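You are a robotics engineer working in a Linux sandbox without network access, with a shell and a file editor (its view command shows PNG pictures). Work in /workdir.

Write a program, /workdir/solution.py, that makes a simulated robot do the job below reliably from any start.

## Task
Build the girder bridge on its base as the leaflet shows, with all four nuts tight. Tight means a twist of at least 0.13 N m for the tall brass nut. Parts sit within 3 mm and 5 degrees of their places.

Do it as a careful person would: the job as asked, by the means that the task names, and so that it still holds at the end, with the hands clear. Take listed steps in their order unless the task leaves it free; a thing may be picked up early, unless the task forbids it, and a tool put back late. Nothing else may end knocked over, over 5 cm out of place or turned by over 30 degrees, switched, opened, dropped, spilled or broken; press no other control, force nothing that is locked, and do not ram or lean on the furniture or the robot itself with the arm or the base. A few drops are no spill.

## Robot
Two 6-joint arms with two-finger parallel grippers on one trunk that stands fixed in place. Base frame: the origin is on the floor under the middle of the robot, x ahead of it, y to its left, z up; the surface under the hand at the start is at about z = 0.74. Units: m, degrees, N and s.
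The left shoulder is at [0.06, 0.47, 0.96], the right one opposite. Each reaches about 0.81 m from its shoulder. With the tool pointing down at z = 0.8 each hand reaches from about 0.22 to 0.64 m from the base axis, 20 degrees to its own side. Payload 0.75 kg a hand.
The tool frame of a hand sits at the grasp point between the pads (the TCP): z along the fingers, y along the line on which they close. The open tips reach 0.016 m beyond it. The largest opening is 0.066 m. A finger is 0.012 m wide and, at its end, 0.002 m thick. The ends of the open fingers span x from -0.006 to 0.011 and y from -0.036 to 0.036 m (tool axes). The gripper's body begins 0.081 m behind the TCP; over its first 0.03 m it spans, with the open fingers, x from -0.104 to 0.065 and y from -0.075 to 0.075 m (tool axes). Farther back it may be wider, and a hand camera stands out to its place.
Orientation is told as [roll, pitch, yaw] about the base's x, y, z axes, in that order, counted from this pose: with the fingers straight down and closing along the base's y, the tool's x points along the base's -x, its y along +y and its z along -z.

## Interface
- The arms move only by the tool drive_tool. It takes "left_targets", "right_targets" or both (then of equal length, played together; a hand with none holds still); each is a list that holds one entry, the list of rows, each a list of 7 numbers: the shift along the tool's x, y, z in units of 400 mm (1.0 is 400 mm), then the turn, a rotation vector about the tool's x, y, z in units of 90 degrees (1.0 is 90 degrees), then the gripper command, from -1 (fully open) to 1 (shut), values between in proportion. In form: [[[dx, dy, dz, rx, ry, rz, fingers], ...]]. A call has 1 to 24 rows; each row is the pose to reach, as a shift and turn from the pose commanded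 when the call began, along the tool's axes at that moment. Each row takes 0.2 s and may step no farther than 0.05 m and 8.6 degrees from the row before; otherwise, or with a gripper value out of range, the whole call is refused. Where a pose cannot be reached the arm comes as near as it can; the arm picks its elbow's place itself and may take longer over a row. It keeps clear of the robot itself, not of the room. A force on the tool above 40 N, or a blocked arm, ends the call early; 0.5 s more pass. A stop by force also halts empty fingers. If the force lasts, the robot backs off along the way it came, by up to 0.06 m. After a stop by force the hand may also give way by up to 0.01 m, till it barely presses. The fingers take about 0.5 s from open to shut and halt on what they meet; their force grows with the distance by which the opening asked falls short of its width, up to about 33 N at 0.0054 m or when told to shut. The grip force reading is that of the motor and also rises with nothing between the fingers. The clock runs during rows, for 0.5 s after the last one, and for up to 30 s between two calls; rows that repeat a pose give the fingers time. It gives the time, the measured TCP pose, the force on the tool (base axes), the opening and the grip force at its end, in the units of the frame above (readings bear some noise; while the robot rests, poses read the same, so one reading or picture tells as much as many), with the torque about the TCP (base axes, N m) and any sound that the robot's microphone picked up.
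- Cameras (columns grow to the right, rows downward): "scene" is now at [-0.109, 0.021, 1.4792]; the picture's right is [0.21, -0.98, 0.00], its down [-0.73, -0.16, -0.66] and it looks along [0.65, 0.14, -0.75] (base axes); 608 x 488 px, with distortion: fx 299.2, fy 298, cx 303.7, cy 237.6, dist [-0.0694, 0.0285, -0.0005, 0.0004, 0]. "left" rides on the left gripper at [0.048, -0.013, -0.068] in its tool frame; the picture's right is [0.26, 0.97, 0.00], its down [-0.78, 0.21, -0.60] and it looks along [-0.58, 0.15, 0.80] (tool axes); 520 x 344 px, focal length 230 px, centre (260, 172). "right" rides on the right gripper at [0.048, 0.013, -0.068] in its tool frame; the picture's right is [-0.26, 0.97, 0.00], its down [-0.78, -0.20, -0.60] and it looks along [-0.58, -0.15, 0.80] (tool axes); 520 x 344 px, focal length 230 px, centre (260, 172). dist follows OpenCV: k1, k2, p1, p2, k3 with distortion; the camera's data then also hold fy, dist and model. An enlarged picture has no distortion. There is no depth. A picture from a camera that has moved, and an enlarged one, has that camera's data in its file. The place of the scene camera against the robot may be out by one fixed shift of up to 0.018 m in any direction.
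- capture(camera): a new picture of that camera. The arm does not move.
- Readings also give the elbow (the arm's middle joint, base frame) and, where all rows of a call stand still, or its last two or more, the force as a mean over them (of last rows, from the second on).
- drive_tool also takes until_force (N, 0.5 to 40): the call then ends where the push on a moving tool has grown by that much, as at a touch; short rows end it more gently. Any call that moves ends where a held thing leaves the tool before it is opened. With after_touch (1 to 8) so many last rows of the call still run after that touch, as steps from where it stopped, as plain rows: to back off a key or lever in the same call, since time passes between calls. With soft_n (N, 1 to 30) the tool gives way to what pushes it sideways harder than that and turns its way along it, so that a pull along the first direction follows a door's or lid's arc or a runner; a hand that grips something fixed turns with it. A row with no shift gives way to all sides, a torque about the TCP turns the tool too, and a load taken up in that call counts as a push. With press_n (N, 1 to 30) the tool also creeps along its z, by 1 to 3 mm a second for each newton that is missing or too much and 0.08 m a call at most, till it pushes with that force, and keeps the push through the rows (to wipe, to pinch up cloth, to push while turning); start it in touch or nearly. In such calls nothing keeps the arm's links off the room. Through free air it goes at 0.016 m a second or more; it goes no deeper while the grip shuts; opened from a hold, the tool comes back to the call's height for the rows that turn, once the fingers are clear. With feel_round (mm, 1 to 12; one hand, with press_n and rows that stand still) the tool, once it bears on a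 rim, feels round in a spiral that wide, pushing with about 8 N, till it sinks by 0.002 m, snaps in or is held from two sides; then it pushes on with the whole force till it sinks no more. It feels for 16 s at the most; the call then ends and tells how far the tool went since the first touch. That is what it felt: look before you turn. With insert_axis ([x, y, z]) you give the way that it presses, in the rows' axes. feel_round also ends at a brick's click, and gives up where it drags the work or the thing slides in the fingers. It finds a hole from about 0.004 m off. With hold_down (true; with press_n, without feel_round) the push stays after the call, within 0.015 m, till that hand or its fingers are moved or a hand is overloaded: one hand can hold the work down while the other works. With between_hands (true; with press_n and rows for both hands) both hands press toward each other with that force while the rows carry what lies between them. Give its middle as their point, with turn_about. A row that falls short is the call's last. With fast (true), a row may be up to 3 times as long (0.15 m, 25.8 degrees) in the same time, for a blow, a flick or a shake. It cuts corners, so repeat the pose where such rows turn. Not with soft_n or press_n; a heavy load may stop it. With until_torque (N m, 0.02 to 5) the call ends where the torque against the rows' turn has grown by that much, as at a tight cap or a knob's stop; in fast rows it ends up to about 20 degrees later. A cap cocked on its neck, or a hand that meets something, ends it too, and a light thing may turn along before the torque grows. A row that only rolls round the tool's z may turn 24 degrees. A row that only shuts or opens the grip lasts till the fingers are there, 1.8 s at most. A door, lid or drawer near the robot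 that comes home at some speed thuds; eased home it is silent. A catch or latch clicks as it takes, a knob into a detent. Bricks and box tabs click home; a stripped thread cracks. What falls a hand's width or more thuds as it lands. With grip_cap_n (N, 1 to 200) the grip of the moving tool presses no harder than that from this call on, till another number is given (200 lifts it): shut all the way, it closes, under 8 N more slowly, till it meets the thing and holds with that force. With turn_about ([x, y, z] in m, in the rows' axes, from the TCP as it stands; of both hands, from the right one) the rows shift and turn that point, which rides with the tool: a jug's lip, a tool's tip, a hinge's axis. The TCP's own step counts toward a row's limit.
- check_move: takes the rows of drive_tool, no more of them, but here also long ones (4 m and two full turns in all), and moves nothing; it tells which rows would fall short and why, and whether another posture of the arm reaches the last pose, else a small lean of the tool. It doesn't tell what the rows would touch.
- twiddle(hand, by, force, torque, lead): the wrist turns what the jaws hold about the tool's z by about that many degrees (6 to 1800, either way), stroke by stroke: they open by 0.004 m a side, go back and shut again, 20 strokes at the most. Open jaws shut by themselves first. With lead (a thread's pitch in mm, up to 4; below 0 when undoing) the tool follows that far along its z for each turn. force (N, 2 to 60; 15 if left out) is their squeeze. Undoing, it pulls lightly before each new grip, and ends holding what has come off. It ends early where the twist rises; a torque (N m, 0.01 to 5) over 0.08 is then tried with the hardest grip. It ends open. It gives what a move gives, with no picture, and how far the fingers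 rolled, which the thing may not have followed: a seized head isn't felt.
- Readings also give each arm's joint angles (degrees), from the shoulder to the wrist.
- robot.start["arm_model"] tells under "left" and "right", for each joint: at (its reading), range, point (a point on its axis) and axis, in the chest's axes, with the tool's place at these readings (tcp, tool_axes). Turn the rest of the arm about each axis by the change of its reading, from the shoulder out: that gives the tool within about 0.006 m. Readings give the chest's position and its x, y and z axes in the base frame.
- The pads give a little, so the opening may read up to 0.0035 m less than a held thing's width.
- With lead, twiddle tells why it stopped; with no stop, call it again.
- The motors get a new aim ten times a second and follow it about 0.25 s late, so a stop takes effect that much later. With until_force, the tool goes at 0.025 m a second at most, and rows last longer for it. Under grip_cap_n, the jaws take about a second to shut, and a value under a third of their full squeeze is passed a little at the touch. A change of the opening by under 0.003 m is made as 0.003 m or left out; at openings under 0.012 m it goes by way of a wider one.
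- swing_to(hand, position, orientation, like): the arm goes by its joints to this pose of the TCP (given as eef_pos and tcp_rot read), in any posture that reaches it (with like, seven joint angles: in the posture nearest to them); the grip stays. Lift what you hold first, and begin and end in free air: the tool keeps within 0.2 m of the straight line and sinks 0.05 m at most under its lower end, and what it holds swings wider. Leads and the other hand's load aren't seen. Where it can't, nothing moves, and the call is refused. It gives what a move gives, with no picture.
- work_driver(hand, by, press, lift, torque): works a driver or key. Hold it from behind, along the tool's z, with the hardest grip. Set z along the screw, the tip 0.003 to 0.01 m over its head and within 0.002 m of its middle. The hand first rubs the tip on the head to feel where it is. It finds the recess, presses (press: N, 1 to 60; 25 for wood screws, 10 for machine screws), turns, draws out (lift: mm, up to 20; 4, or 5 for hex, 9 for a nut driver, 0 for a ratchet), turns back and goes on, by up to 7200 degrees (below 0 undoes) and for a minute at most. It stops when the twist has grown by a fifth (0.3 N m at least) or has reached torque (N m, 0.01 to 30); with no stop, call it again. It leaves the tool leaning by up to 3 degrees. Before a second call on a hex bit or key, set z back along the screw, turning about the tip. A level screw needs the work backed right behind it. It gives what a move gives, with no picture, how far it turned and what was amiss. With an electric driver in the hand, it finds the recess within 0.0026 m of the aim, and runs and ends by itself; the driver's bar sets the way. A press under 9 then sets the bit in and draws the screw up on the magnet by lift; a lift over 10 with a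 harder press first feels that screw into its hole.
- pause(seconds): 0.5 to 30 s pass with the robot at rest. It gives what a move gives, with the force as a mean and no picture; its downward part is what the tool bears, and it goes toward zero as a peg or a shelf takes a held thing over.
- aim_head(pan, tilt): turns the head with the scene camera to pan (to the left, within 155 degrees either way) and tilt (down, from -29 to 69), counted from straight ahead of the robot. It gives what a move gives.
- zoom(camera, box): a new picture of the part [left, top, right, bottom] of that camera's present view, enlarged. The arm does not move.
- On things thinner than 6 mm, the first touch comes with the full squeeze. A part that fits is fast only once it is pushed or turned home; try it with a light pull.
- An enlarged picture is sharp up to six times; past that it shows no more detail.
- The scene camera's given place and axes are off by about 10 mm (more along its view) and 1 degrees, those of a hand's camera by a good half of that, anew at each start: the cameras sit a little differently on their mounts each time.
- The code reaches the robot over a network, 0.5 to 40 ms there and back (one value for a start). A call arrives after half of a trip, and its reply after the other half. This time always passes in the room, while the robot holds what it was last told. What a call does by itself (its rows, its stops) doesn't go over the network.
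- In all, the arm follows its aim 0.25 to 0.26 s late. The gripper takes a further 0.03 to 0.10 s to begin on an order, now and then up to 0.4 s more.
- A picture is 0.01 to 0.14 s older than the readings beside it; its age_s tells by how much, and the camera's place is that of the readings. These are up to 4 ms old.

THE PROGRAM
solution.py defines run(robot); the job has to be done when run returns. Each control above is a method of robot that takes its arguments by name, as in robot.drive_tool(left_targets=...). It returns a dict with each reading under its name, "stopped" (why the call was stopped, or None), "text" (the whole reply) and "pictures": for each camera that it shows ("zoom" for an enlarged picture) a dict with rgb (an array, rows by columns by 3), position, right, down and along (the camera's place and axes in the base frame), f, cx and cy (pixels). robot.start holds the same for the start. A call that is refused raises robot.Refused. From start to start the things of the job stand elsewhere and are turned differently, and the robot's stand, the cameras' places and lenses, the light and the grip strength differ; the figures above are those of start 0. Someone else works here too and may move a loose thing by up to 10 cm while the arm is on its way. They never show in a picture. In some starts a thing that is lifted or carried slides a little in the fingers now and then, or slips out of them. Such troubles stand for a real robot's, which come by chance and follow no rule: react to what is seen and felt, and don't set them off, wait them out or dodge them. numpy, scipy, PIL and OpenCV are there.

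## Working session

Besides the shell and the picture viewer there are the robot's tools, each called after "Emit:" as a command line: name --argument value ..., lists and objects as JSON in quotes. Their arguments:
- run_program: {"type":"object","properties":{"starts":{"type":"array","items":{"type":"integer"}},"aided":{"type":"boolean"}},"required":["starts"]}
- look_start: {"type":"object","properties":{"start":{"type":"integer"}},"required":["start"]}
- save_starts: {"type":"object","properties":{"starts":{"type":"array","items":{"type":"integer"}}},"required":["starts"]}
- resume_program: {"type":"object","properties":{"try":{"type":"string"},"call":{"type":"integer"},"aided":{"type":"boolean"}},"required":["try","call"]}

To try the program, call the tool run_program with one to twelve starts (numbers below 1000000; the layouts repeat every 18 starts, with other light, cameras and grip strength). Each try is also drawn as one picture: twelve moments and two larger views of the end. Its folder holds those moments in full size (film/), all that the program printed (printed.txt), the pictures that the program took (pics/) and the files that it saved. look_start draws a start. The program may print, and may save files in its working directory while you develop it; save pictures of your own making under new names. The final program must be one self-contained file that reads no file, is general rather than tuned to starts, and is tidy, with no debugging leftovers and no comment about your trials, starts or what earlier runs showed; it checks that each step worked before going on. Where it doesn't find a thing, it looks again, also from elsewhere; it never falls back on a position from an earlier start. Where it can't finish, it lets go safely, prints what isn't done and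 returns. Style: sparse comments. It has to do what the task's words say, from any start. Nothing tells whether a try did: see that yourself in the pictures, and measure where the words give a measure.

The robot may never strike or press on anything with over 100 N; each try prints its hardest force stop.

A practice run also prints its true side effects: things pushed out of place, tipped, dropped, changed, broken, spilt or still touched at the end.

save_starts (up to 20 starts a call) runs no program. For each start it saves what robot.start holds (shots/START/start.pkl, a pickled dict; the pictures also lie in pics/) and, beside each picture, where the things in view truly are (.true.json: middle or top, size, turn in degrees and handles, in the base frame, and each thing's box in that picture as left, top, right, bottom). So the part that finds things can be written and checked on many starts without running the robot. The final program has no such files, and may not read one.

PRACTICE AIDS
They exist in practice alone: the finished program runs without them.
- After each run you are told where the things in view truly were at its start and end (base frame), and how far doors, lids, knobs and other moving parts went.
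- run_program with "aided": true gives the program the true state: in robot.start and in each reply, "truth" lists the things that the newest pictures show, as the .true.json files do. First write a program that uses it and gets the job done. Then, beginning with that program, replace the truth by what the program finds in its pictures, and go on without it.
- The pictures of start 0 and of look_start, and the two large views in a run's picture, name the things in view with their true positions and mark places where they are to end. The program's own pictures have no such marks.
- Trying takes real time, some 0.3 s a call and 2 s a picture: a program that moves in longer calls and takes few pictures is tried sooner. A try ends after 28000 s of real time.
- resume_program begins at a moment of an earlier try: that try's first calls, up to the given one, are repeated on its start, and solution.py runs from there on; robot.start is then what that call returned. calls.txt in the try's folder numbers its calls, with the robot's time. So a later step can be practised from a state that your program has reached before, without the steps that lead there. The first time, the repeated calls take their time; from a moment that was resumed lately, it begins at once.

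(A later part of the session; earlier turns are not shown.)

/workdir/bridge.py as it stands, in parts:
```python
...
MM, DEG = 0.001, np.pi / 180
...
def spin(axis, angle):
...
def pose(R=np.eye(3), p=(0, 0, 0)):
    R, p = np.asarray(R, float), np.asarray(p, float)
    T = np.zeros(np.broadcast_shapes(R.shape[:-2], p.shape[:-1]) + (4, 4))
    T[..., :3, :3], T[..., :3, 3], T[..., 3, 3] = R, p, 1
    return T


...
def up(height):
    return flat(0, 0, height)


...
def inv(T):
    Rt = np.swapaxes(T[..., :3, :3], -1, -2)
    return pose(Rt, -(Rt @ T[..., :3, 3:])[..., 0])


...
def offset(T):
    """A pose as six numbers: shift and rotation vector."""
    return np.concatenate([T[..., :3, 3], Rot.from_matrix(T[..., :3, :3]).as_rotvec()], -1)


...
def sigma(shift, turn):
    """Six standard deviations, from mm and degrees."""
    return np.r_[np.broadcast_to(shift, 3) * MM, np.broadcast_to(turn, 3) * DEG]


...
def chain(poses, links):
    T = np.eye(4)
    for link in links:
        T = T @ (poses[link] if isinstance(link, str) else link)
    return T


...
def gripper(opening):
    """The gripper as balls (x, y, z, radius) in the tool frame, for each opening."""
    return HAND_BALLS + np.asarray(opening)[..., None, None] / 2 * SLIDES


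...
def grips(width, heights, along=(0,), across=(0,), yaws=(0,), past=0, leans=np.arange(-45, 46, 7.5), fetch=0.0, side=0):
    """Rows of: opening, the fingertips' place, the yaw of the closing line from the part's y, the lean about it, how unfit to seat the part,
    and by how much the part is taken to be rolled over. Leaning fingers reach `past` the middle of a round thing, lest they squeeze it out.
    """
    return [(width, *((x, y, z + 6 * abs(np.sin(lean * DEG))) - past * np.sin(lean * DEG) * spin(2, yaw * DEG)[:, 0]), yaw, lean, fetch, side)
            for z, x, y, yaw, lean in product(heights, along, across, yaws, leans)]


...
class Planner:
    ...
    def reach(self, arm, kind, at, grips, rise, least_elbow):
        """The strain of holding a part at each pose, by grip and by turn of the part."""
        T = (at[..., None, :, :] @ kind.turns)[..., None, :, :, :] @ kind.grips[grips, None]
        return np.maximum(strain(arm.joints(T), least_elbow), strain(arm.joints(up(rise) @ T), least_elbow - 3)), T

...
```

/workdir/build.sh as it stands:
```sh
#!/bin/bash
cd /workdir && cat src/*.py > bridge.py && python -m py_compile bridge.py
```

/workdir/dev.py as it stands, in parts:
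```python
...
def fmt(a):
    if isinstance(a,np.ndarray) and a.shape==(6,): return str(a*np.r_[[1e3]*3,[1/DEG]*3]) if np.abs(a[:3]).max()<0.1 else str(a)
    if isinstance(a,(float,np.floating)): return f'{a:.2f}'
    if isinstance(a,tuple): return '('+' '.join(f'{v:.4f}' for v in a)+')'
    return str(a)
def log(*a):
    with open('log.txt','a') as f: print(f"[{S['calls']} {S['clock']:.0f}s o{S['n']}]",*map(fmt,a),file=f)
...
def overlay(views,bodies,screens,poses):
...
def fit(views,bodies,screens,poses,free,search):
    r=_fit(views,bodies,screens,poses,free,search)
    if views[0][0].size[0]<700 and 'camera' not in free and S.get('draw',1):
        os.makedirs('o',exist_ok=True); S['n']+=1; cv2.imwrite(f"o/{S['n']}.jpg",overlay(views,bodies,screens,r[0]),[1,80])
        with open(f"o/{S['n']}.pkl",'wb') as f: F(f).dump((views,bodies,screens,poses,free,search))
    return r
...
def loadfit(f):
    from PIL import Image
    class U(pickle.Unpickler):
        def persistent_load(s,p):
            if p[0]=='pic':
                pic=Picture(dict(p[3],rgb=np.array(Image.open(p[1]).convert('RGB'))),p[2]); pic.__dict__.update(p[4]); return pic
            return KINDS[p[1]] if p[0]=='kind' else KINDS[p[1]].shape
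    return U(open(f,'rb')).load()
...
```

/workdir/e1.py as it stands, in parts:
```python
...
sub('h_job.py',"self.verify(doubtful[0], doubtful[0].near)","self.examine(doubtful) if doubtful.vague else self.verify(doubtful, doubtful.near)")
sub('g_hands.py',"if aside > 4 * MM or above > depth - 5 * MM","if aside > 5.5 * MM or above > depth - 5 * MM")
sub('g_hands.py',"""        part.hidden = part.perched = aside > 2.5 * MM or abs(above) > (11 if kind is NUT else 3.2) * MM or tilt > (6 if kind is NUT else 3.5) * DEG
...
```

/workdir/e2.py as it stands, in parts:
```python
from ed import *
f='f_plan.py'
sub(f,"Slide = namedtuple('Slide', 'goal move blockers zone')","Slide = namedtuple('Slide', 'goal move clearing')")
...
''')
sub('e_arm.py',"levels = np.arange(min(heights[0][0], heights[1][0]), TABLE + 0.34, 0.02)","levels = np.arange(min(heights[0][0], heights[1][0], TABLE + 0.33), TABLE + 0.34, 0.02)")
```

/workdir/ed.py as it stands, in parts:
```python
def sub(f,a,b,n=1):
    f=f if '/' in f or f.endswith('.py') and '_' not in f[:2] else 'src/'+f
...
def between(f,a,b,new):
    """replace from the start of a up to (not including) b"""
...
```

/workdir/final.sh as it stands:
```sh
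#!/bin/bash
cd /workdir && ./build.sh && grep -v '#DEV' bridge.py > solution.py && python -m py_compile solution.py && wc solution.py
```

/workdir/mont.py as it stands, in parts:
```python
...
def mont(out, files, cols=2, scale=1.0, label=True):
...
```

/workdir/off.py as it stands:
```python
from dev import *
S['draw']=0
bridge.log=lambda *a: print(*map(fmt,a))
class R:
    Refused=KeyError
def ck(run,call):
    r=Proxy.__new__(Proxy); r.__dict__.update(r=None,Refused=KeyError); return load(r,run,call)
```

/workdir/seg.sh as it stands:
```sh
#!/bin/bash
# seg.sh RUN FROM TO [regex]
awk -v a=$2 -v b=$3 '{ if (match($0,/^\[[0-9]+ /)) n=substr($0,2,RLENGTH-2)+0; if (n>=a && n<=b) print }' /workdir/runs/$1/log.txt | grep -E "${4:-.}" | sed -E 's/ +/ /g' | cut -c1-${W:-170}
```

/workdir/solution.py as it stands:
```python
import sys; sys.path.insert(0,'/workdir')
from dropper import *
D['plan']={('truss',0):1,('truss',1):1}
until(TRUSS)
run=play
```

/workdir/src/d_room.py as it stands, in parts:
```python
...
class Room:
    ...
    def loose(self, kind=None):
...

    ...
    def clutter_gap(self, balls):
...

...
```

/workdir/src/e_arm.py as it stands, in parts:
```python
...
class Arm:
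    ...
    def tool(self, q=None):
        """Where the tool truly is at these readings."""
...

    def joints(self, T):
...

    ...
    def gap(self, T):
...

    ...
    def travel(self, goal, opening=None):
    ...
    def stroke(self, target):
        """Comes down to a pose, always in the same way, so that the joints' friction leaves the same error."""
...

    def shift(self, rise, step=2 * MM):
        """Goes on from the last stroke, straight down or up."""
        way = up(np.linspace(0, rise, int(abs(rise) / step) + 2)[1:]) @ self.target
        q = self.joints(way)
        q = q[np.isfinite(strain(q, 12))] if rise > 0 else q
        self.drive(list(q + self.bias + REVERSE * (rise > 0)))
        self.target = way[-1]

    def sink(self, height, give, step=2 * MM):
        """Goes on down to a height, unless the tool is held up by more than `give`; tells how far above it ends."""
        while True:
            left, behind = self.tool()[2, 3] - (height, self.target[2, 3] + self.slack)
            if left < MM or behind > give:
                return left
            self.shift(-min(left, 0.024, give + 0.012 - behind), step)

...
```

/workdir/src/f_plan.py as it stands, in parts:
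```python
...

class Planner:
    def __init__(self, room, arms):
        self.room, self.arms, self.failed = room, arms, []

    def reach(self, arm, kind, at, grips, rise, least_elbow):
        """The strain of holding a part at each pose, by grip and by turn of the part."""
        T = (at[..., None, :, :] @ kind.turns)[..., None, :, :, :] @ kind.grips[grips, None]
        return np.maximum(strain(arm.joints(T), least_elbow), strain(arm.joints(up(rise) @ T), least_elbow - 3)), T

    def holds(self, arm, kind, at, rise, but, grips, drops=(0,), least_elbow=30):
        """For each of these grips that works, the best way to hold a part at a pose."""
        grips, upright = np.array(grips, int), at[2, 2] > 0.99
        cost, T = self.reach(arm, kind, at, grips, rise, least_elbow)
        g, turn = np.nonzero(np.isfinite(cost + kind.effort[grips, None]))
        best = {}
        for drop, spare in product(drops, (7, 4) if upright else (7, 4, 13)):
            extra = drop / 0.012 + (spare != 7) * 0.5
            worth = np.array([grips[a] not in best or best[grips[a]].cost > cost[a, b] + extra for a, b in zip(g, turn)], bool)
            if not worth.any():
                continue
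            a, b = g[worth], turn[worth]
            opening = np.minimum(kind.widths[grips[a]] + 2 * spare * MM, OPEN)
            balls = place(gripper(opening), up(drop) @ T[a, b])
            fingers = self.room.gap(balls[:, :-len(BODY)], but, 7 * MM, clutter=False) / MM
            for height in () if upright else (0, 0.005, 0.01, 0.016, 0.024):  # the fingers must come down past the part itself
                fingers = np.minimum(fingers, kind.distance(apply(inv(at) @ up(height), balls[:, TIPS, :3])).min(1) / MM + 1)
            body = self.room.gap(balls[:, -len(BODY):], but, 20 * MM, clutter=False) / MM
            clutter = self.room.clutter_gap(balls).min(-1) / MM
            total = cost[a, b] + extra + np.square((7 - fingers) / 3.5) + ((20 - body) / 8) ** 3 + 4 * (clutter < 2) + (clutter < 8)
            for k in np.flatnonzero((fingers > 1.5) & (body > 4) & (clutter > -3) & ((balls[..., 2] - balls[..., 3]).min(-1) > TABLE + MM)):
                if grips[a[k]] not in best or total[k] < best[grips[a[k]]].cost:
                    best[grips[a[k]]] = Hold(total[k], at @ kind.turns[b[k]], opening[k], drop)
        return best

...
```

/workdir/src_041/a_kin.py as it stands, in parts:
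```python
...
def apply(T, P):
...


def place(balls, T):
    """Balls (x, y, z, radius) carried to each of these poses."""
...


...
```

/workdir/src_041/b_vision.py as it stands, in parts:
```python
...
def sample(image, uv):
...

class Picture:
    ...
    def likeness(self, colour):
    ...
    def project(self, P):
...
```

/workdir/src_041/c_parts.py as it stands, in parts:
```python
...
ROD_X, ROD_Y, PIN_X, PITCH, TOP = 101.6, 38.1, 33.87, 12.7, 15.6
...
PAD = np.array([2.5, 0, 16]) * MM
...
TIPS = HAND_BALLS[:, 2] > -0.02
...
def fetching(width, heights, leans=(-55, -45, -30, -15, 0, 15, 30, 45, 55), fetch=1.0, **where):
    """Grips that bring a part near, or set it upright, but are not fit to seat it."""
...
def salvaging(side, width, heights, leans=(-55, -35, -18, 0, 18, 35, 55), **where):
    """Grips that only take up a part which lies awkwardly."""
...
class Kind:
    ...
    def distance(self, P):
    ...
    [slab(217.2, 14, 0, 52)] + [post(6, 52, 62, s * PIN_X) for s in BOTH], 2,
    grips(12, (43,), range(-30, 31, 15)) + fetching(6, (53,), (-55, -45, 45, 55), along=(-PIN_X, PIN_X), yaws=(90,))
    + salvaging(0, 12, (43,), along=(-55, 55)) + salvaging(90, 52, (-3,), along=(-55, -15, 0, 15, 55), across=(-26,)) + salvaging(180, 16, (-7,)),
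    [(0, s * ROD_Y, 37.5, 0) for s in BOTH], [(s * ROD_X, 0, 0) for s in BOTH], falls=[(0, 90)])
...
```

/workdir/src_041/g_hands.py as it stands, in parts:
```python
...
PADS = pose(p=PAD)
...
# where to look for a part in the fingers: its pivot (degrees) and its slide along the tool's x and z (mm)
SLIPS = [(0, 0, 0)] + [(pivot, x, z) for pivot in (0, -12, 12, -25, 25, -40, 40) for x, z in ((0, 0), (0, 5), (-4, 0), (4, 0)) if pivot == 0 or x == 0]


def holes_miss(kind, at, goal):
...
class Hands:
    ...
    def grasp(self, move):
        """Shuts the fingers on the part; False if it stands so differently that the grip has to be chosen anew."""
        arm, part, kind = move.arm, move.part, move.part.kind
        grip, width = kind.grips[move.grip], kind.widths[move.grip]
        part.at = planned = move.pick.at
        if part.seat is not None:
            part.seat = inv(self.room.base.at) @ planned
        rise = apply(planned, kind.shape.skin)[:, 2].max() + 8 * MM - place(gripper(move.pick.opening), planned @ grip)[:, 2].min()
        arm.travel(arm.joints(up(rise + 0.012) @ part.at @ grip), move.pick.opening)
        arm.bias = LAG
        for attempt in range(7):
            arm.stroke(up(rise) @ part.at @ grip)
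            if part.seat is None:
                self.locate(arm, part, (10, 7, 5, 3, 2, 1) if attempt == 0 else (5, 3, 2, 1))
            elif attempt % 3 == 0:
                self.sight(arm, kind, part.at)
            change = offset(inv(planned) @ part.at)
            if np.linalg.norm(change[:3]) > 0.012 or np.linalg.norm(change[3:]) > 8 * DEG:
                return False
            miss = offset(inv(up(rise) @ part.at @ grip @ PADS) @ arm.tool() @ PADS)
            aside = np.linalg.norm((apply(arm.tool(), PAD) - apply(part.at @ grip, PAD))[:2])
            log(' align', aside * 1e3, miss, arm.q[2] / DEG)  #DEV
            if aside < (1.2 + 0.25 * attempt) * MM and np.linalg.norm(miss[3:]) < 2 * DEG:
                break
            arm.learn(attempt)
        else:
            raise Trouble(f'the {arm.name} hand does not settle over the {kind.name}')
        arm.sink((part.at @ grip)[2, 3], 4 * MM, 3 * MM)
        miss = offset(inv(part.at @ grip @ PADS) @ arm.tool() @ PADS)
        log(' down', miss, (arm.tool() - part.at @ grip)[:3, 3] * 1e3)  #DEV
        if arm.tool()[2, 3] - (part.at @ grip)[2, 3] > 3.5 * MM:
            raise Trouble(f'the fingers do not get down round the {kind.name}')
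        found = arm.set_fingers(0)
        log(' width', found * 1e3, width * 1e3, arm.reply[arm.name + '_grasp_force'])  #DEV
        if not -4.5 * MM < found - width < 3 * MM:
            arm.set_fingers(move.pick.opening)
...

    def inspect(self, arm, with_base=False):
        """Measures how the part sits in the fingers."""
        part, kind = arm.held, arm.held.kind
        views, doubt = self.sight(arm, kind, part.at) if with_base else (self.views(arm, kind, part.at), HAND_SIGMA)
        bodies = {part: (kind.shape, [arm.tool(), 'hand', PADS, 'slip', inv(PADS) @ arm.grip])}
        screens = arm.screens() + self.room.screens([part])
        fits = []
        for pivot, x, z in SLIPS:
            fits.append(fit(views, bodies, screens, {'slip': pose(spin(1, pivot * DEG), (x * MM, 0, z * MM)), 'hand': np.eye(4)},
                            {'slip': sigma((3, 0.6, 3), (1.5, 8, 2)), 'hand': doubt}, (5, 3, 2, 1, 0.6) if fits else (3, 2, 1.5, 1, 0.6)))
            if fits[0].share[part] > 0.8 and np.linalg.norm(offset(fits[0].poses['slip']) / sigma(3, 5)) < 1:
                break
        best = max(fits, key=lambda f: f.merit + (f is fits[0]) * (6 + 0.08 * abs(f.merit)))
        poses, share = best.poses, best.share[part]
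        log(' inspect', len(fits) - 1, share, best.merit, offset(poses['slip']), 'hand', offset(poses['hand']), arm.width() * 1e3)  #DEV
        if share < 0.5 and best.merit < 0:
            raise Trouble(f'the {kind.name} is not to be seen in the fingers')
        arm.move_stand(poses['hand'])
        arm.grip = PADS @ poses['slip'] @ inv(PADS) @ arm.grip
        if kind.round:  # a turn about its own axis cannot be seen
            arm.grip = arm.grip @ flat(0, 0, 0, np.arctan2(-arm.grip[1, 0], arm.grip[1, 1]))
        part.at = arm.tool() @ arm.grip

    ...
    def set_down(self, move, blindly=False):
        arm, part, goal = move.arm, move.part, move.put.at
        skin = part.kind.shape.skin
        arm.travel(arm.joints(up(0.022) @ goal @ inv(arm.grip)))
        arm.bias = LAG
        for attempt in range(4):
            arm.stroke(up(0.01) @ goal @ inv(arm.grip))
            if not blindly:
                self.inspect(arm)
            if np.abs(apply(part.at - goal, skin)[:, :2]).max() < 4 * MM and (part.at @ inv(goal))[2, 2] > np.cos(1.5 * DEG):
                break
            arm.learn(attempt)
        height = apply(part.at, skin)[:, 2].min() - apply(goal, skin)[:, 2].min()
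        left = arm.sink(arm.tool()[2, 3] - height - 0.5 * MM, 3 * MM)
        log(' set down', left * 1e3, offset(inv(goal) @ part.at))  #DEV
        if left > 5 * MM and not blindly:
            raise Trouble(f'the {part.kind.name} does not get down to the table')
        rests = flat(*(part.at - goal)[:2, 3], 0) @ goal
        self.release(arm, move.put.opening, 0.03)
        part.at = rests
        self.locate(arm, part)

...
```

```bash
cd /workdir; ./final.sh >/dev/null; n=$(grep -m1 DROP runs/043_start47/log.txt | sed -E 's/^\[([0-9]+).*/\1/'); W=150 ./seg.sh 043_start47 $n 640 'DROP|MOVE|TROUBLE|anyhow|found|trace|put away|set down|inspect|survey|width|route|!!' | head -40; python - <<'E'
from mont import mont
import glob
f=lambda s: sorted(glob.glob(f'runs/043_start{s}/film/*'))
print(f(47)[-3:])
E
```

```text
[516 689s o129] DROP truss [458.7 -70.4 926.6]
[517 691s o129] TROUBLE the truss has slipped out of the fingers dropper.py", line 16, in drive
[534 699s o129] found truss 1.69 [276.7 -63.8 740. ] 1.00
[534 699s o129] trace truss [439.9 -72.9 790. ] 12156
[534 699s o129] survey [391.2 -0.6] -67.13 missing [0, 0, 0, 0, 0, 0]
[545 719s o167] anyhow truss 0.87 1335.00 [1328 1301 1301 880 805 802 637 574] [276.3 -63.7 771.1] [-0.0, 0.0, 1.0]
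[558 726s o167] survey [391.2 -0.6] -67.14 missing [0, 0, 0, 0, 0, 0]
[569 745s o205] anyhow truss 0.85 1211.50 [1213 1211 1210 1209 1190 1188 591 578] [424.7 -64.3 808.4] [0.01, 0.99, 0.16]
[582 752s o205] survey [391.1 -0.6] -67.13 missing [0, 0, 0, 0, 0, 0]
[582 752s o205] MOVE truss r lean 0 pad [ 0. -3. 26.] c 23.1=0.4+0.4 drop 0 [396.9 -76. ]->[396.9 -76. 803.5] 
[592 777s o207] width 53.80 52.00 25.90
[595 779s o224] inspect 16 0.74 425.50 [-0.3 -1.1 1.5 1.9 5.9 -0. ] hand [ 0.9 -1.6 0.9 -0.2 -0.3 0.2] 53.80
[595 779s o224] put away [ 538.3 -111.8 748. ] 0.00 13.38
[600 790s o241] inspect 16 0.76 360.50 [-2.2 0.3 -0.4 7.1 0.1 -2.7] hand [-0.3 0.4 0.2 0.2 0.1 -0. ] 52.80
[603 794s o258] inspect 16 0.74 328.50 [-0. -0. -0. 0.4 -0.5 -0. ] hand [-0.5 0.4 0.5 0.1 0.1 -0. ] 52.80
[606 797s o259] inspect 0 0.82 395.50 [ 0. 0.1 -0. 0.1 -0. -0. ] hand [-0.9 0.4 0.5 0.1 0.1 0. ] 52.80
[607 799s o259] set down 9.05 [ 3.1 8.9 0.2 -0.2 -0.3 0.7]
[607 799s o259] TROUBLE the truss does not get down to the table ridge.py", line 2122, in carry
[620 804s o259] TROUBLE the base is not to be seen idge.py", line 2034, in survey
[632 804s o259] TROUBLE the base is not to be seen idge.py", line 2034, in survey
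['runs/043_start47/film/09_590s.png', 'runs/043_start47/film/10_771s.png', 'runs/043_start47/film/11_834s.png']
```

```bash
cd /workdir && python - <<'E'
from mont import mont
import glob,cv2
r='runs/043_start47/'
a=cv2.imread(r+'o/207.jpg'); b=cv2.imread(r+'o/224.jpg')
mont('v/a.png',[a,b],1,0.9)
E
n=$(grep -m1 DROP runs/043_start46/log.txt | sed -E 's/^\[([0-9]+).*/\1/'); W=150 ./seg.sh 043_start46 $n 9999 'DROP|MOVE|TROUBLE|anyhow|found|trace|put away|set down|survey|width|route|!!' | head -10;  n=$(grep -m1 DROP runs/043_start48/log.txt | sed -E 's/^\[([0-9]+).*/\1/'); W=130 ./seg.sh 043_start48 $n 9999 'DROP|MOVE|TROUBLE|anyhow|put away|set down|width|inspect|locate|!!' | head -60
```

```text
[442 556s o207] DROP truss [399.5 86.7 927.4]
[443 558s o207] TROUBLE the truss has slipped out of the fingers dropper.py", line 16, in drive
[460 566s o207] found nut 1.70 [635.2 -95.2 740. ] 1.00
[460 566s o207] trace truss [464.7 74.1 790. ] 10240
[460 566s o207] survey [408.8 29.8] -89.32 missing [0, 0, 0, 0, 0, 0]
[472 590s o221] anyhow nut 0.98 200.00 [207 203 202 201 198 96 90 70] [634.9 -95.8 744.7] [-0.0, -0.0, 1.0]
[485 594s o221] survey [408.7 29.9] -89.32 missing [0, 0, 0, 0, 0, 0]
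[496 612s o259] anyhow truss 0.86 1033.50 [1037 1032 863 805 512 504 341 336] [467.6 72.2 792. ] [0.38, 0.84, -0.4]
[509 620s o259] survey [408.7 29.9] -89.33 missing [0, 0, 0, 0, 0, 0]
[509 620s o259] TROUBLE there is no way to move a truss on bridge.py", line 2198, in step
[482 657s o131] DROP truss [304.9 -69.4 867.5]
[483 659s o131] TROUBLE the truss has slipped out of the fingers dropper.py", line 16, in drive
[508 690s o169] anyhow truss 0.87 1321.50 [1321 1319 1318 1312 1309 923 922 918] [265.5 -68.3 746.6] [-0.0, 1.0, 0.0]
[517 697s o169] MOVE truss r lean -8 pad [ 0. 0. 43.8] c 0.2=0.1+0.1 drop 0 [ 488.6 -281.2]->[433.2 -50.8 793.1] SEAT
[520 705s o170] locate truss 0.95 [-0.2 0.2 0.2 -0.1 0.1 0.1]
[523 710s o170] width 11.60 12.00 29.90
[526 712s o171] inspect 0 0.90 272.00 [-0.1 0.3 -0.1 0.7 -0. -0. ] hand [-0.6 -0.1 0.2 -0.2 0.1 0.1] 11.60
[532 719s o173] inspect 0 0.92 498.00 [-0.5 -0.1 0.8 -0.2 -0.2 -0.1] hand [-0.6 0.4 0.1 0.1 0.1 -0. ] 11.60
[537 726s o175] inspect 0 0.92 472.00 [ 0.1 0. -0.2 0. 0. -0. ] hand [-0.5 0.3 0. 0.1 0.1 -0. ] 11.60
[543 734s o177] inspect 0 0.89 438.00 [ 0.1 0.1 -0.4 -1.1 0.8 -0.1] hand [-0.6 0.2 0. 0. 0.2 -0.1] 11.60
[550 745s o179] inspect 0 0.90 456.50 [-0. -0. -0. 0.2 -0.5 -0. ] hand [-0.6 0.3 -0. 0.1 0.1 -0. ] 11.60
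[554 748s o181] inspect 0 0.91 458.00 [ 0.2 0. -0.1 0.4 1.4 0. ] hand [-0.5 0.2 0.1 0. 0.1 -0.1] 11.60
[560 753s o183] inspect 0 0.85 256.50 [-0.2 0. 0.1 -0.8 -1.2 0. ] hand [-0.3 0.2 0.1 -0. 0.1 -0.1] 11.60
[565 756s o185] MOVE truss l lean 0 pad [ 0. -3. 26.] c 22.3=0.0+0.0 drop 0 [296. -68.5]->[296. -68.5 748. ] 
[569 776s o186] locate truss 0.87 [ 0.3 -0.4 -0.7 0. -0.1 -0. ]
[571 779s o187] locate truss 0.88 [ 0.1 -0. -0.1 0. -0.1 -0. ]
[573 782s o188] locate truss 0.88 [ 0.1 0.2 -0. -0. -0.2 0. ]
[575 785s o189] locate truss 0.89 [-0.3 -0.1 -0.4 0. -0.1 0. ]
[579 790s o189] width 51.30 52.00 29.90
[582 792s o190] inspect 0 0.88 577.00 [ 0.1 0.5 -0.4 -0.5 0. -0.3] hand [-0.4 -0. -1.3 -0. -0.1 -0. ] 51.30
[582 792s o190] put away [416.8 208.3 748. ] 0.00 13.39
[587 806s o191] inspect 0 0.80 571.50 [-0.4 0. -0. -0.9 -0.1 0.1] hand [ 0.2 -0.4 0. -0.2 -0. -0. ] 51.30
[588 808s o191] set down 0.43 [-1. 0.1 0.9 1. -0.3 -0.1]
[591 811s o192] locate truss 0.90 [-0. 0.6 -0.4 0.1 0.2 -0.3]
[591 811s o192] MOVE truss l lean -45 pad [-33.9 0. 57.2] c 14.1=2.1+0.5 drop 0 [418. 208.5]->[475. 200. 740.] 
[594 821s o193] locate truss 0.74 [-0.4 0.1 0.3 -0. -0.1 0. ]
[596 824s o194] locate truss 0.74 [-0.1 0.2 -0.1 -0. -0.1 0. ]
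[601 830s o194] width 5.20 6.00 30.20
[604 832s o211] inspect 16 0.84 854.00 [ 0.2 0.8 0.4 -4.1 -9.5 -4.5] hand [-0.6 -0.7 0. -0. 0.4 0. ] 4.90
[609 844s o228] inspect 16 0.19 -146.00 [ 4.8 -0.1 3.4 -2.7 -45.8 -1.4] hand [ 0.2 -0.2 0.4 -0.1 0. -0.1] 4.90
[609 844s o228] TROUBLE the truss is not to be seen in the fingers ge.py", line 1805, in set_down
[618 850s o228] put away [445. 180. 740.] 1.00 1.82
[622 860s o245] inspect 16 0.19 -187.00 [ 2.2 0.1 4.7 -0.8 -44.2 -1.5] hand [ 0.1 0.2 -0.4 -0. -0. -0. ] 4.90
[622 860s o245] TROUBLE the truss is not to be seen in the fingers ge.py", line 1805, in set_down
[631 865s o245] put away [445. 180. 740.] 1.00 1.82
[636 881s o245] set down 4.37 [-1.2 4.5 4.3 0.9 0.2 -0. ]
[639 883s o246] locate truss 0.12 [-0.5 -5.4 0.2 0. 0. -0.7]
[639 883s o246] TROUBLE the truss is not where it was ge.py", line 1817, in set_down
[660 911s o284] anyhow truss 0.91 800.50 [798 797 795 619 599 583 471 453] [461.1 117.2 757. ] [0.06, -0.99, 0.12]
[669 918s o284] MOVE truss l lean 0 pad [ 0. -3. 26.] c 22.4=0.1+0.1 drop 0 [450.8 145.6]->[450.8 145.6 753.2] 
[673 932s o285] locate truss 0.90 [ 0.3 0.1 -0.3 2.1 0.6 -0.1]
[676 935s o286] locate truss 0.89 [-0.3 -0.1 0.3 0.8 0.4 -0. ]
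[679 938s o287] locate truss 0.85 [-0. 0. 0.1 -0.3 -0.1 0. ]
[682 943s o287] width 51.60 52.00 30.00
[685 945s o288] inspect 0 0.89 447.00 [ 0.3 0.6 0.8 0.6 -2.1 0.5] hand [-0.3 -0.3 -0.8 0.1 -0. -0.1] 51.60
[685 945s o288] put away [445.5 220. 748. ] 0.00 13.73
[690 956s o305] inspect 16 0.91 571.50 [ 0.3 -0. 4.1 -0.9 -0.5 -0.2] hand [ 0.2 -0. -0.8 0.2 0.1 -0.1] 51.30
[692 959s o305] set down 0.47 [ 0.7 0.6 -1.2 0.9 0. 0.6]
[695 962s o306] locate truss 0.92 [-0.1 -0.6 0. 0.1 -0.2 -0. ]
[695 962s o306] MOVE truss l lean 45 pad [33.9 0. 57.2] c 14.7=3.3+0.2 drop 0 [446.5 218.7]->[445. 220. 740.] 
[699 975s o307] locate truss 0.72 [ 0.4 0.4 -0.9 0. -0.4 -0.2]
[701 978s o308] locate truss 0.76 [-0.2 0.1 -0. 0. -0.4 -0. ]
[704 981s o308] width 0.00 6.00 20.80
[705 983s o308] TROUBLE the fingers shut on 0 mm, which is no truss ridge.py", line 2119, in carry
[726 1010s o346] anyhow truss 0.92 1172.00 [1161 1161 916 910 904 752 695 670] [421.8 222.9 747.1] [-0.0, 1.0, -0.01]
[735 1015s o346] MOVE truss l lean -55 pad [-33.9 0. 57.9] c 16.6=3.3+0.6 drop 0 [452.4 223.9]->[505. 240. 740.] 
[739 1032s o347] locate truss 0.92 [ 0.6 -1.1 -1.2 0.2 0. -0.2]
[743 1037s o347] width 5.20 6.00 30.40
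[746 1039s o364] inspect 16 0.88 424.00 [ 0.7 1.2 -1.2 -4.6 -11.5 -3.8] hand [ 0.5 -0.8 0. -0. 0. -0. ] 4.90
[752 1054s o381] inspect 16 0.18 -108.50 [-0.5 0.3 6.5 0.9 35.5 -0.9] hand [-1.2 -0.8 -0.2 0. -0. -0. ] 5.20
```

View /workdir/v/a.png

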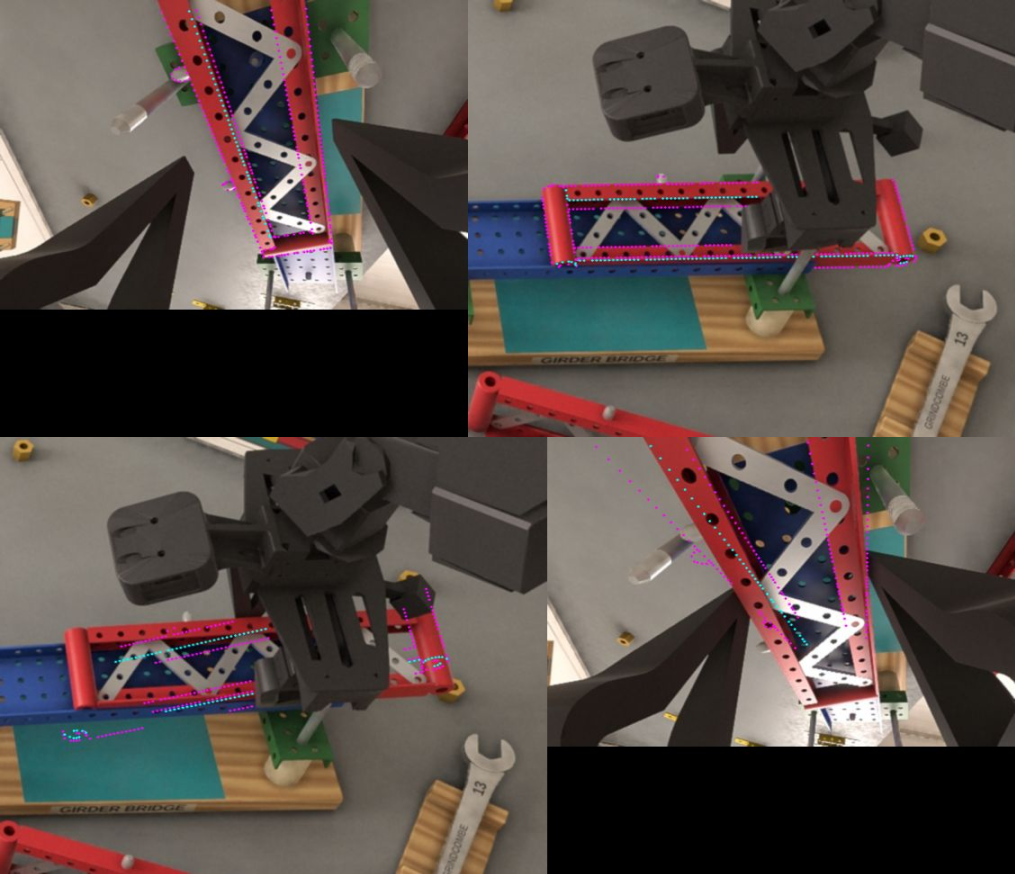

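```bash
cd /workdir && cat > t43.py <<'E'
from off import *
from mont import mont
ims=[]
for run,n in (('043_start48',212),('043_start48',365)):
    views,bodies,screens,poses,free,search=loadfit(f'runs/{run}/o/{n}.pkl')
    fs=[bridge.fit(views,bodies,screens,dict(poses,slip=pose(p=(0,0,-.003))@pose(spin(1,a*DEG))@pose(p=(0,0,.003))),dict(free,slip=sigma((3,1,3),(6,8,6))),(10,7,5,3,2,1,.6)) for a in range(-105,106,15)]
    b=max(fs,key=lambda f:f.merit); print([int(f.merit) for f in fs],b.share[None],fmt(offset(b.poses['slip'])))
    T=chain(b.poses,list(bodies.values())[0][1]); print('up',T[2,:3].round(2).tolist(),T[:3,3]*1e3)
    ims.append(overlay(views,bodies,screens,b.poses))
mont('v/a.png',ims,1,0.85)
E
python t43.py
```

```text
[-244, -243, -105, 75, -144, 793, 791, -237, -34, -30, -123, -157, -303, -295, -131] 0.8703703703703703 [ -0.1   0.5  -0.4  -9.3 -20.3 -14.1]
up [0.11, 0.32, 0.94] [455.2 180.3 752.6]
[-138, -128, -100, -123, -171, -104, -135, -180, -139, -151, -95, -104, -107, -96, -40] 0.22388059701492538 [ 0.4 -0.4  0.8 15.1 99.4 -7.1]
up [0.11, -0.98, -0.19] [504.9 186.7 826.3]
```

View /workdir/v/a.png

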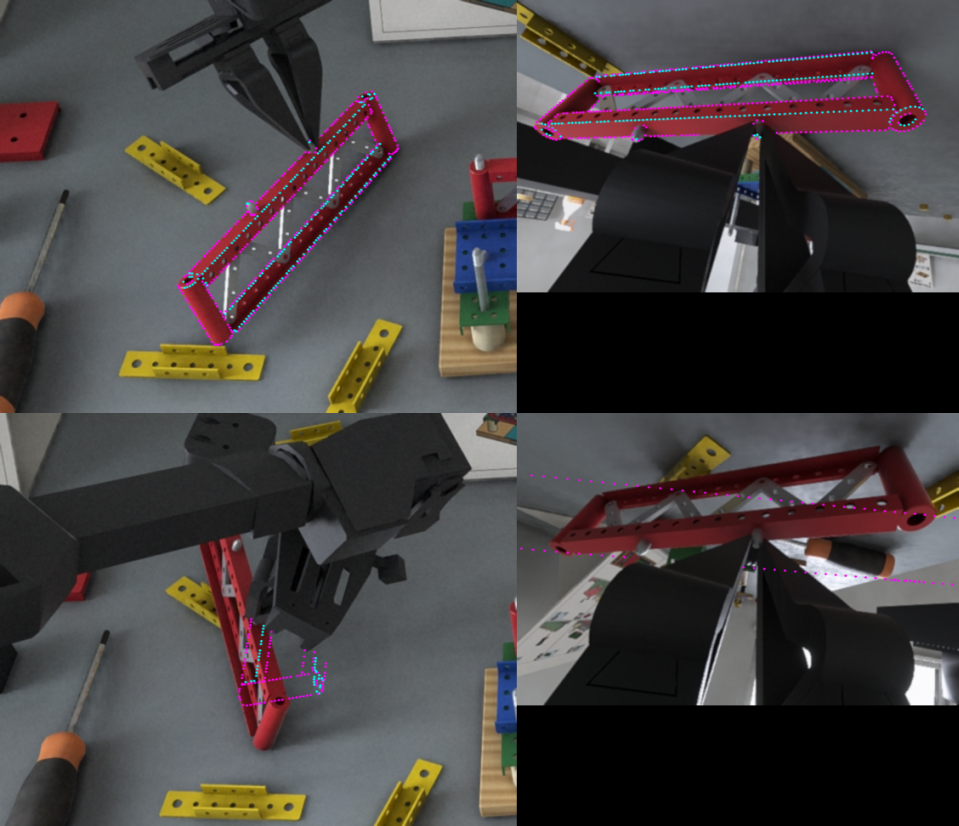

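```bash
cd /workdir && grep -n "^def \|^class \|    def " src/a_kin.py src/b_vision.py | cut -c5-120 | tr '\n' ';'; sed -n '/^class Shape/,/^def [a-z]/p' src/b_vision.py | head -48; cat > t44.py <<'E'
from off import *
job=ck('043_start46',509); pl,room=job.planner,job.room
p=[p for p in room.loose(TRUSS) if p.perched][0]; print(p.at.round(2).tolist(),apply(p.at,TRUSS.holes)*1e3)
k=TRUSS; g=np.arange(len(k.grips))
for arm in job.arms:
    cost,T=pl.reach(arm,k,p.at,g,0.04,20)
    for a,b in zip(*np.nonzero(np.isfinite(cost+k.effort[:,None]))):
        balls=place(gripper(min(k.widths[a]+.008,OPEN)),T[a,b])
        print(arm.name[0],int(k.widths[a]*1e3),k.leans[a],apply(k.grips[a],PAD)*1e3,f'{cost[a,b]:.1f} fing {room.gap(balls[:-len(BODY)],[p],clutter=False)*1e3:.1f} body {room.gap(balls[-len(BODY):],[p],clutter=False)*1e3:.0f} cl {room.clutter_gap(balls).min()*1e3:.0f}')
E
python t44.py | head -30
```

```text
a_kin.py:17:class Trouble(Exception):;a_kin.py:28:def spin(axis, angle):;a_kin.py:38:def pose(R=np.eye(3), p=(0, 0, 0)):;a_kin.py:45:def flat(x, y, z, yaw=0.0):;a_kin.py:49:def up(height):;a_kin.py:53:def heading(T):;a_kin.py:57:def inv(T):;a_kin.py:62:def apply(T, P):;a_kin.py:68:def place(balls, T):;a_kin.py:74:def offset(T):;a_kin.py:79:def nudge(d):;a_kin.py:83:def sigma(shift, turn):;a_kin.py:88:def shoulder(side):;a_kin.py:92:def elbow(q, side):;a_kin.py:97:def forward(q, side):;a_kin.py:103:def inverse(T, side):;b_vision.py:12:def box(x, y, z):;b_vision.py:17:def lathe(rings, at=(0, 0), n=24):;b_vision.py:24:class Shape:;b_vision.py:27:    def __init__(self, solids, holes=(), step=2.0):;b_vision.py:60:    def hides(self, P, eye, margin):;b_vision.py:71:def sample(image, uv):;b_vision.py:75:class Picture:;b_vision.py:78:    def __init__(self, data, grey=None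):;b_vision.py:96:    def likeness(self, colour):;b_vision.py:109:    def project(self, P):;b_vision.py:112:    def ground(self, cam, uv, height):;b_vision.py:117:    def edges(self, uv, normal, colour, outline, reach):;b_vision.py:137:def stitch(tiles):;b_vision.py:151:def chain(poses, links):;b_vision.py:158:def visible(pic, cam, shape, T, screens, holes=True, spacing=5.0):;b_vision.py:194:def fit(views, bodies, screens, poses, free, search):;b_vision.py:254:def paint(pic, cam, bodies, scale=1.0, whole=False):;b_vision.py:270:def match(pic, cam, bodies, guesses, known, slack):;b_vision.py:296:        def total(image, template):;b_vision.py:309:def fill(shape, votes, origin, cell):;b_vision.py:316:    def worth(T, field):;class Shape:
    """Convex solids (vertices in mm, colour) with holes (solid, x, y, z0, z1, diameter), cut into short edges."""

    def __init__(self, solids, holes=(), step=2.0):
        rows, planes, self.first = [], [], []
        for i, (V, _) in enumerate(solids):
            hull = ConvexHull(V)
            eq = hull.equations
            self.first.append(sum(map(len, planes)))
            planes.append(np.unique(eq.round(6), axis=0))
            for f, (tri, near) in enumerate(zip(hull.simplices, hull.neighbors)):
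                for j, g in enumerate(near):
                    bend = eq[f, :3] @ eq[g, :3]
                    if g > f and bend < 0.9999:
                        a, b = V[np.delete(tri, j)]
                        n = int(np.linalg.norm(b - a) / step) + 1
                        rows += [(*(a + (b - a) * (k + 0.5) / n), *(b - a) / n, *eq[f, :3], *eq[g, :3], 0, bend < 0.8, i)
                                 for k in range(n)]
        for i, x, y, z0, z1, d in holes:
            for t in np.arange(12) * np.pi / 6:
                c, s = np.cos(t), np.sin(t)
                rows += [(x + c * d / 2, y + s * d / 2, z, -s * d / 4, c * d / 4, 0, 0, 0, way, -c, -s, 0,
                          (z1 - z0) / d, z1 - z0 > d, i) for z, way in ((z0, -1), (z1, 1))]
        E = np.array(rows, float)
        self.at, self.along, self.n1, self.n2 = E[:, :3] * MM, E[:, 3:6] * MM, E[:, 6:9], E[:, 9:12]
        self.depth, self.crease, self.owner = E[:, 12], E[:, 13] > 0, E[:, 14].astype(int)
        self.solids = [(V * MM, NAMES.index(colour)) for V, colour in solids]
        self.colour = np.array([colour for _, colour in self.solids])[self.owner]
        self.lot = np.arange(len(E)) * 0.6180339887 % 1
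        self.planes = (np.vstack(planes) * [1, 1, 1, MM]).astype(np.float32)
        self.low, self.high = self.at.min(0), self.at.max(0)
        self.middle, self.radius = (self.low + self.high) / 2, np.linalg.norm(self.high - self.low) / 2
        self.corners = box(*zip(self.low, self.high))
        rim = self.at[self.depth == 0]
        self.skin = rim[np.unique((rim / (6 * MM)).round(), axis=0, return_index=True)[1]]

    def hides(self, P, eye, margin):
        """For each point and solid: does the solid stand between the point and the eye?"""
        N, d = self.planes[:, :3].T, self.planes[:, 3] - np.float32(margin)
        a, b = P.astype(np.float32) @ N + d, eye.astype(np.float32) @ N + d
        with np.errstate(divide='ignore', invalid='ignore'):
            t = a / (a - b)
        enter = np.maximum.reduceat(np.where(a > 0, np.where(b > 0, 2, t), 0), self.first, axis=1)
        leave = np.minimum.reduceat(np.where(b > 0, t, 1), self.first, axis=1)
        return enter < leave


def sample(image, uv):
[[-0.63, 0.55, 0.55, 0.45], [0.68, 0.04, 0.73, 0.05], [0.38, 0.84, -0.4, 0.8], [0.0, 0.0, 0.0, 1.0]] [[514.7 -19.2 765.9]
 [386.7 118.9 842.3]]
l 12 -45.0 [-30.    0.   47.2] 1.1 fing -1.2 body -24 cl 76
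l 12 -37.5 [-30.    0.   46.7] 1.0 fing -1.2 body -12 cl 86
l 12 45.0 [-30.    0.   47.2] 1.7 fing -1.8 body -8 cl 124
l 12 -45.0 [-15.    0.   47.2] 1.1 fing -1.4 body -14 cl 90
l 12 -37.5 [-15.    0.   46.7] 1.0 fing -1.4 body -4 cl 96
l 12 45.0 [-15.    0.   47.2] 1.7 fing -1.8 body 2 cl 111
l 12 -45.0 [ 0.   0.  47.2] 1.1 fing -1.6 body -3 cl 101
l 12 37.5 [ 0.   0.  46.7] 1.6 fing -1.6 body -5 cl 110
l 12 45.0 [ 0.   0.  47.2] 1.7 fing -1.6 body 12 cl 98
l 12 -45.0 [15.   0.  47.2] 1.1 fing -1.8 body -1 cl 113
l 12 37.5 [15.   0.  46.7] 1.6 fing -1.4 body 4 cl 95
l 12 45.0 [15.   0.  47.2] 1.6 fing -1.4 body 22 cl 86
l 12 -45.0 [30.   0.  47.2] 1.1 fing -1.8 body -8 cl 102
l 12 30.0 [30.  0. 46.] 1.5 fing -1.4 body -14 cl 96
l 12 37.5 [30.   0.  46.7] 1.6 fing -1.2 body 13 cl 85
l 12 45.0 [30.   0.  47.2] 1.6 fing -1.2 body 26 cl 76
l 12 -55.0 [-55.    0.   47.9] 1.3 fing -0.5 body 10 cl 57
l 12 -35.0 [-55.    0.   46.4] 0.9 fing -0.5 body -24 cl 69
l 12 35.0 [55.   0.  46.4] 1.5 fing -0.5 body 23 cl 69
l 12 55.0 [55.   0.  47.9] 1.7 fing -0.5 body 30 cl 62
l 52 -55.0 [-55.    1.9  26. ] 2.1 fing -1.8 body -19 cl 92
l 52 55.0 [-15.    1.9  26. ] 1.0 fing 9.8 body -5 cl 185
l 52 55.0 [ 0.   1.9 26. ] 1.0 fing 6.6 body 6 cl 185
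l 52 55.0 [15.   1.9 26. ] 1.1 fing 2.9 body 17 cl 187
l 52 55.0 [55.   1.9 26. ] 1.2 fing -0.1 body 30 cl 170
l 16 -35.0 [ 0.  -0.   3.6] 0.4 fing -0.6 body -11 cl 74
l 16 35.0 [ 0.  -0.   3.6] 1.0 fing -0.6 body 4 cl 79
l 16 55.0 [ 0.  -0.   2.1] 1.2 fing -1.2 body -1 cl 105
```

```bash
cd /workdir && sed -n '71,73p;238,252p' src/b_vision.py; cat > e3.py <<'E'
from ed import *
f='f_plan.py'
sub(f,'''

class Planner:''','''

def way_out(T):
    """For each pose of the tool: the steepest way up that is square to the closing line, for a rise of 1."""
    way = (0, 0, 1) - T[..., :3, 1] * T[..., 2:3, 1].clip(-0.7, 0.7)
    return way / way[..., 2:]


class Planner:''')
between(f,"            for height in () if upright","            body = self.room.gap",'''            if not upright:  # the fingers must come down past the part itself, and shut on nothing else
                for height in (0, 0.005, 0.01, 0.016, 0.024):
                    tips = place(balls[:, TIPS], pose(p=height * way_out(T[a, b])))
                    fingers = np.min([fingers, kind.distance(apply(inv(at), tips[..., :3])).min(1) / MM + 1, self.room.gap(tips, but, 7 * MM, False) / MM], 0)
                shut = self.room.gap(place(gripper(kind.widths[grips[a]])[:, TIPS], T[a, b]), but, 6 * MM, False) / MM
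                fingers = np.minimum(fingers, 1.3 * shut)
''')
f='c_parts.py'
sub(f,"fetching(6, (53,), (-55, -45, 45, 55), along=(-PIN_X, PIN_X), yaws=(90,))","fetching(6, (53,), (-66, -60, 60, 66), along=(-PIN_X, PIN_X), yaws=(90,), past=2.7)")
sub(f,"    + salvaging(0, 12, (43,), along=(-55, 55)) + salvaging(90, 52, (-3,), along=(-55, -15, 0, 15, 55), across=(-26,)) + salvaging(180, 16, (-7,)),",
      "    + salvaging(0, 12, (43,), along=(-55, 55)) + salvaging(180, 16, (-7,))\n    + salvaging(90, 52, (-3, 2), along=(-80, -55, -35, -15, 0, 15, 35, 55, 80), across=(-26,)),")
f='e_arm.py'
sub(f,'''    def shift(self, rise, step=2 * MM):
        """Goes on from the last stroke, straight down or up."""
        way = up(np.linspace(0, rise, int(abs(rise) / step) + 2)[1:]) @ self.target''','''    def shift(self, rise, step=2 * MM, slope=(0, 0, 1)):
        """Goes on from the last stroke, down or up."""
        way = pose(p=np.outer(np.linspace(0, rise, int(abs(rise) / step) + 2)[1:], slope)) @ self.target''')
sub(f,"    def sink(self, height, give, step=2 * MM):","    def sink(self, height, give, step=2 * MM, slope=(0, 0, 1)):")
sub(f,"give + 0.012 - behind), step)","give + 0.012 - behind), step, slope)")
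f='g_hands.py'
sub(f,'''        arm.travel(arm.joints(up(rise + 0.012) @ part.at @ grip), move.pick.opening)''','''        slope = way_out(planned @ grip)
        above = pose(p=rise * slope)
        arm.travel(arm.joints(up(0.012) @ above @ part.at @ grip), move.pick.opening)''')
sub(f,"arm.stroke(up(rise) @ part.at @ grip)","arm.stroke(above @ part.at @ grip)")
sub(f,"miss = offset(inv(up(rise) @ part.at @ grip @ PADS)","miss = offset(inv(above @ part.at @ grip @ PADS)")
sub(f,"apply(part.at @ grip, PAD))[:2])","apply(above @ part.at @ grip, PAD))[:2])")
sub(f,"arm.sink((part.at @ grip)[2, 3], 4 * MM, 3 * MM)","arm.sink((part.at @ grip)[2, 3], 4 * MM, 3 * MM, slope)")
between(f,"        fits = []\n        for pivot","        poses, share = best.poses",'''
        def attempt(slip, swivel, search):
            return fit(views, bodies, screens, {'slip': slip, 'hand': np.eye(4)}, {'slip': sigma((3, 0.6, 3), swivel), 'hand': doubt}, search)

        fits = []
        for pivot, x, z in SLIPS:
            fits.append(attempt(pose(spin(1, pivot * DEG), (x * MM, 0, z * MM)), (1.5, 8, 2), (5, 3, 2, 1, 0.6) if fits else (3, 2, 1.5, 1, 0.6)))
            if fits[0].share[part] > 0.8 and np.linalg.norm(offset(fits[0].poses['slip']) / sigma(3, 5)) < 1:
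                break
        best = max(fits, key=lambda f: f.merit + (f is fits[0]) * (6 + 0.08 * abs(f.merit)))
        if best.share[part] < 0.65 and kind.shape.radius > 0.04:
            swivelled = [attempt(slip, 8, (10, 7, 5, 3, 2, 1, 0.6)) for slip in self.swivels(arm, views)]
            best = max([best] + [f for f in swivelled if f.share[part] > best.share[part] + 0.15], key=lambda f: f.merit)
''')
sub(f,'''    def inspect(self, arm, with_base=False):''','''    def swivels(self, arm, views):
        """The turns about the pads with which the held part covers most of its colour."""
        kind, skin = arm.held.kind, arm.held.kind.shape.skin
        P = apply(arm.tool() @ PADS @ SWIVELS @ inv(PADS) @ arm.grip, skin[::len(skin) // 120 + 1])
        cover = sum(sample(cv2.blur(pic.likeness(kind.colour), (9, 9)), pic.project(apply(inv(chain({'hand': np.eye(4)}, links)), P))).mean(1)
                    for pic, links in views)
        return SWIVELS[np.argsort(-cover)[:16]]

    def inspect(self, arm, with_base=False):''')
sub(f,"if pivot == 0 or x == 0]\n","if pivot == 0 or x == 0]\nSWIVELS = pose(Rot.from_rotvec(np.array(list(product(range(-54, 55, 6), range(-78, 79, 6), range(-54, 55, 6)))) * DEG).as_matrix())\n")
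between(f,"        height = apply(part.at, skin)[:, 2].min()","        log(' set down'",'''        pads = apply(inv(arm.grip), PAD)
        touch = arm.tool()[2, 3] - apply(part.at, skin)[:, 2].min() + apply(goal, skin)[:, 2].min()
        level = arm.tool()[2, 3] - apply(part.at - goal, pads)[2]
        arm.sink(min(touch - 0.5 * MM, level + 2 * MM), 3 * MM)
        left = arm.tool()[2, 3] - touch
''')
E
python e3.py && ./final.sh && cat > t43.py <<'E'
from off import *
for run,n in (('043_start48',212),('043_start48',229),('043_start48',365)):
    views,bodies,screens,poses,free,search=loadfit(f'runs/{run}/o/{n}.pkl')
    part,(shape,links)=list(bodies.items())[0]
    class A: held=part; grip=PADS@links[-1]; tool=lambda: links[0]
    t=time.time(); seeds=Hands.swivels(None,A,views); t=time.time()-t
    fs=[bridge.fit(views,bodies,screens,dict(poses,slip=s),dict(free,slip=sigma((3,.6,3),8)),(10,7,5,3,2,1,.6)) for s in seeds]
    b=max(fs,key=lambda f:f.merit); print([int(f.merit) for f in fs],b.share[None],fmt(offset(b.poses['slip'])),t)
    T=chain(b.poses,links); print('up',T[2,:3].round(2).tolist(),T[:3,3]*1e3)
import resource; print(resource.getrusage(0).ru_maxrss/1e3)
E
python t43.py
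```

```text
def sample(image, uv):
    return cv2.remap(image, np.float32(uv), None, cv2.INTER_LINEAR, borderMode=cv2.BORDER_REPLICATE)

            width = np.maximum(reach * shrink, 0.7)[:, None]
            w = score * np.exp(-0.5 * ((found - (J @ step)[:, None]) / width) ** 2)
            w /= w.sum(1, keepdims=True) + 0.15
            w *= share[:, None] / (0.7 * width) ** 2
            H = (J.T * w.sum(1)) @ J + prior
            step = np.linalg.solve(H, J.T @ (w * found).sum(1) - prior @ drift)
        for name in free:
            poses[name] = poses[name] @ nudge(step[slot[name]])
    hit = ((np.abs(found - (J @ step)[:, None]) < np.maximum(1.5, 0.35 * reach)[:, None]) & (score > 0.05)).any(1)
    C = np.linalg.inv(H)
    counted = {None: owner >= 0, **{name: owner == n for n, name in enumerate(bodies)}}
    due = np.where(glare & ~hit, 0.4, 1)
    return Fit(poses, {name: C[slot[name], slot[name]] for name in free},
               {name: hit[k].sum() / max(due[k].sum(), 12) for name, k in counted.items()}, hit.sum() - 0.5 * (~hit).sum())

  2253  16156 125340 solution.py
[795, 795, 795, 794, 110, 795, 795, 105, 795, 174, 792, 116, 174, 116, 113, 109] 0.8703703703703703 [ -0.1   0.4  -0.4  -9.3 -20.3 -14.2] 0.15068840980529785
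up [0.11, 0.32, 0.94] [455.2 180.3 752.6]
[796, 793, 796, 793, 796, 72, 796, 796, 796, 796, 796, 795, 795, 794, 43, 794] 0.842026825633383 [ -0.    0.6  -0.5  -9.2 -19.7 -14.6] 0.09651803970336914
up [0.1, 0.32, 0.94] [445.3 153.  754.3]
[676, 675, 673, 675, 673, 676, 677, 673, 676, 678, 53, 674, 60, 676, 679, 678] 0.8172043010752689 [  0.1   1.   -2.2 -13.3 -25.2 -17.3] 0.09813261032104492
up [0.15, 0.39, 0.91] [503.8 274.2 758.4]
232.516
```

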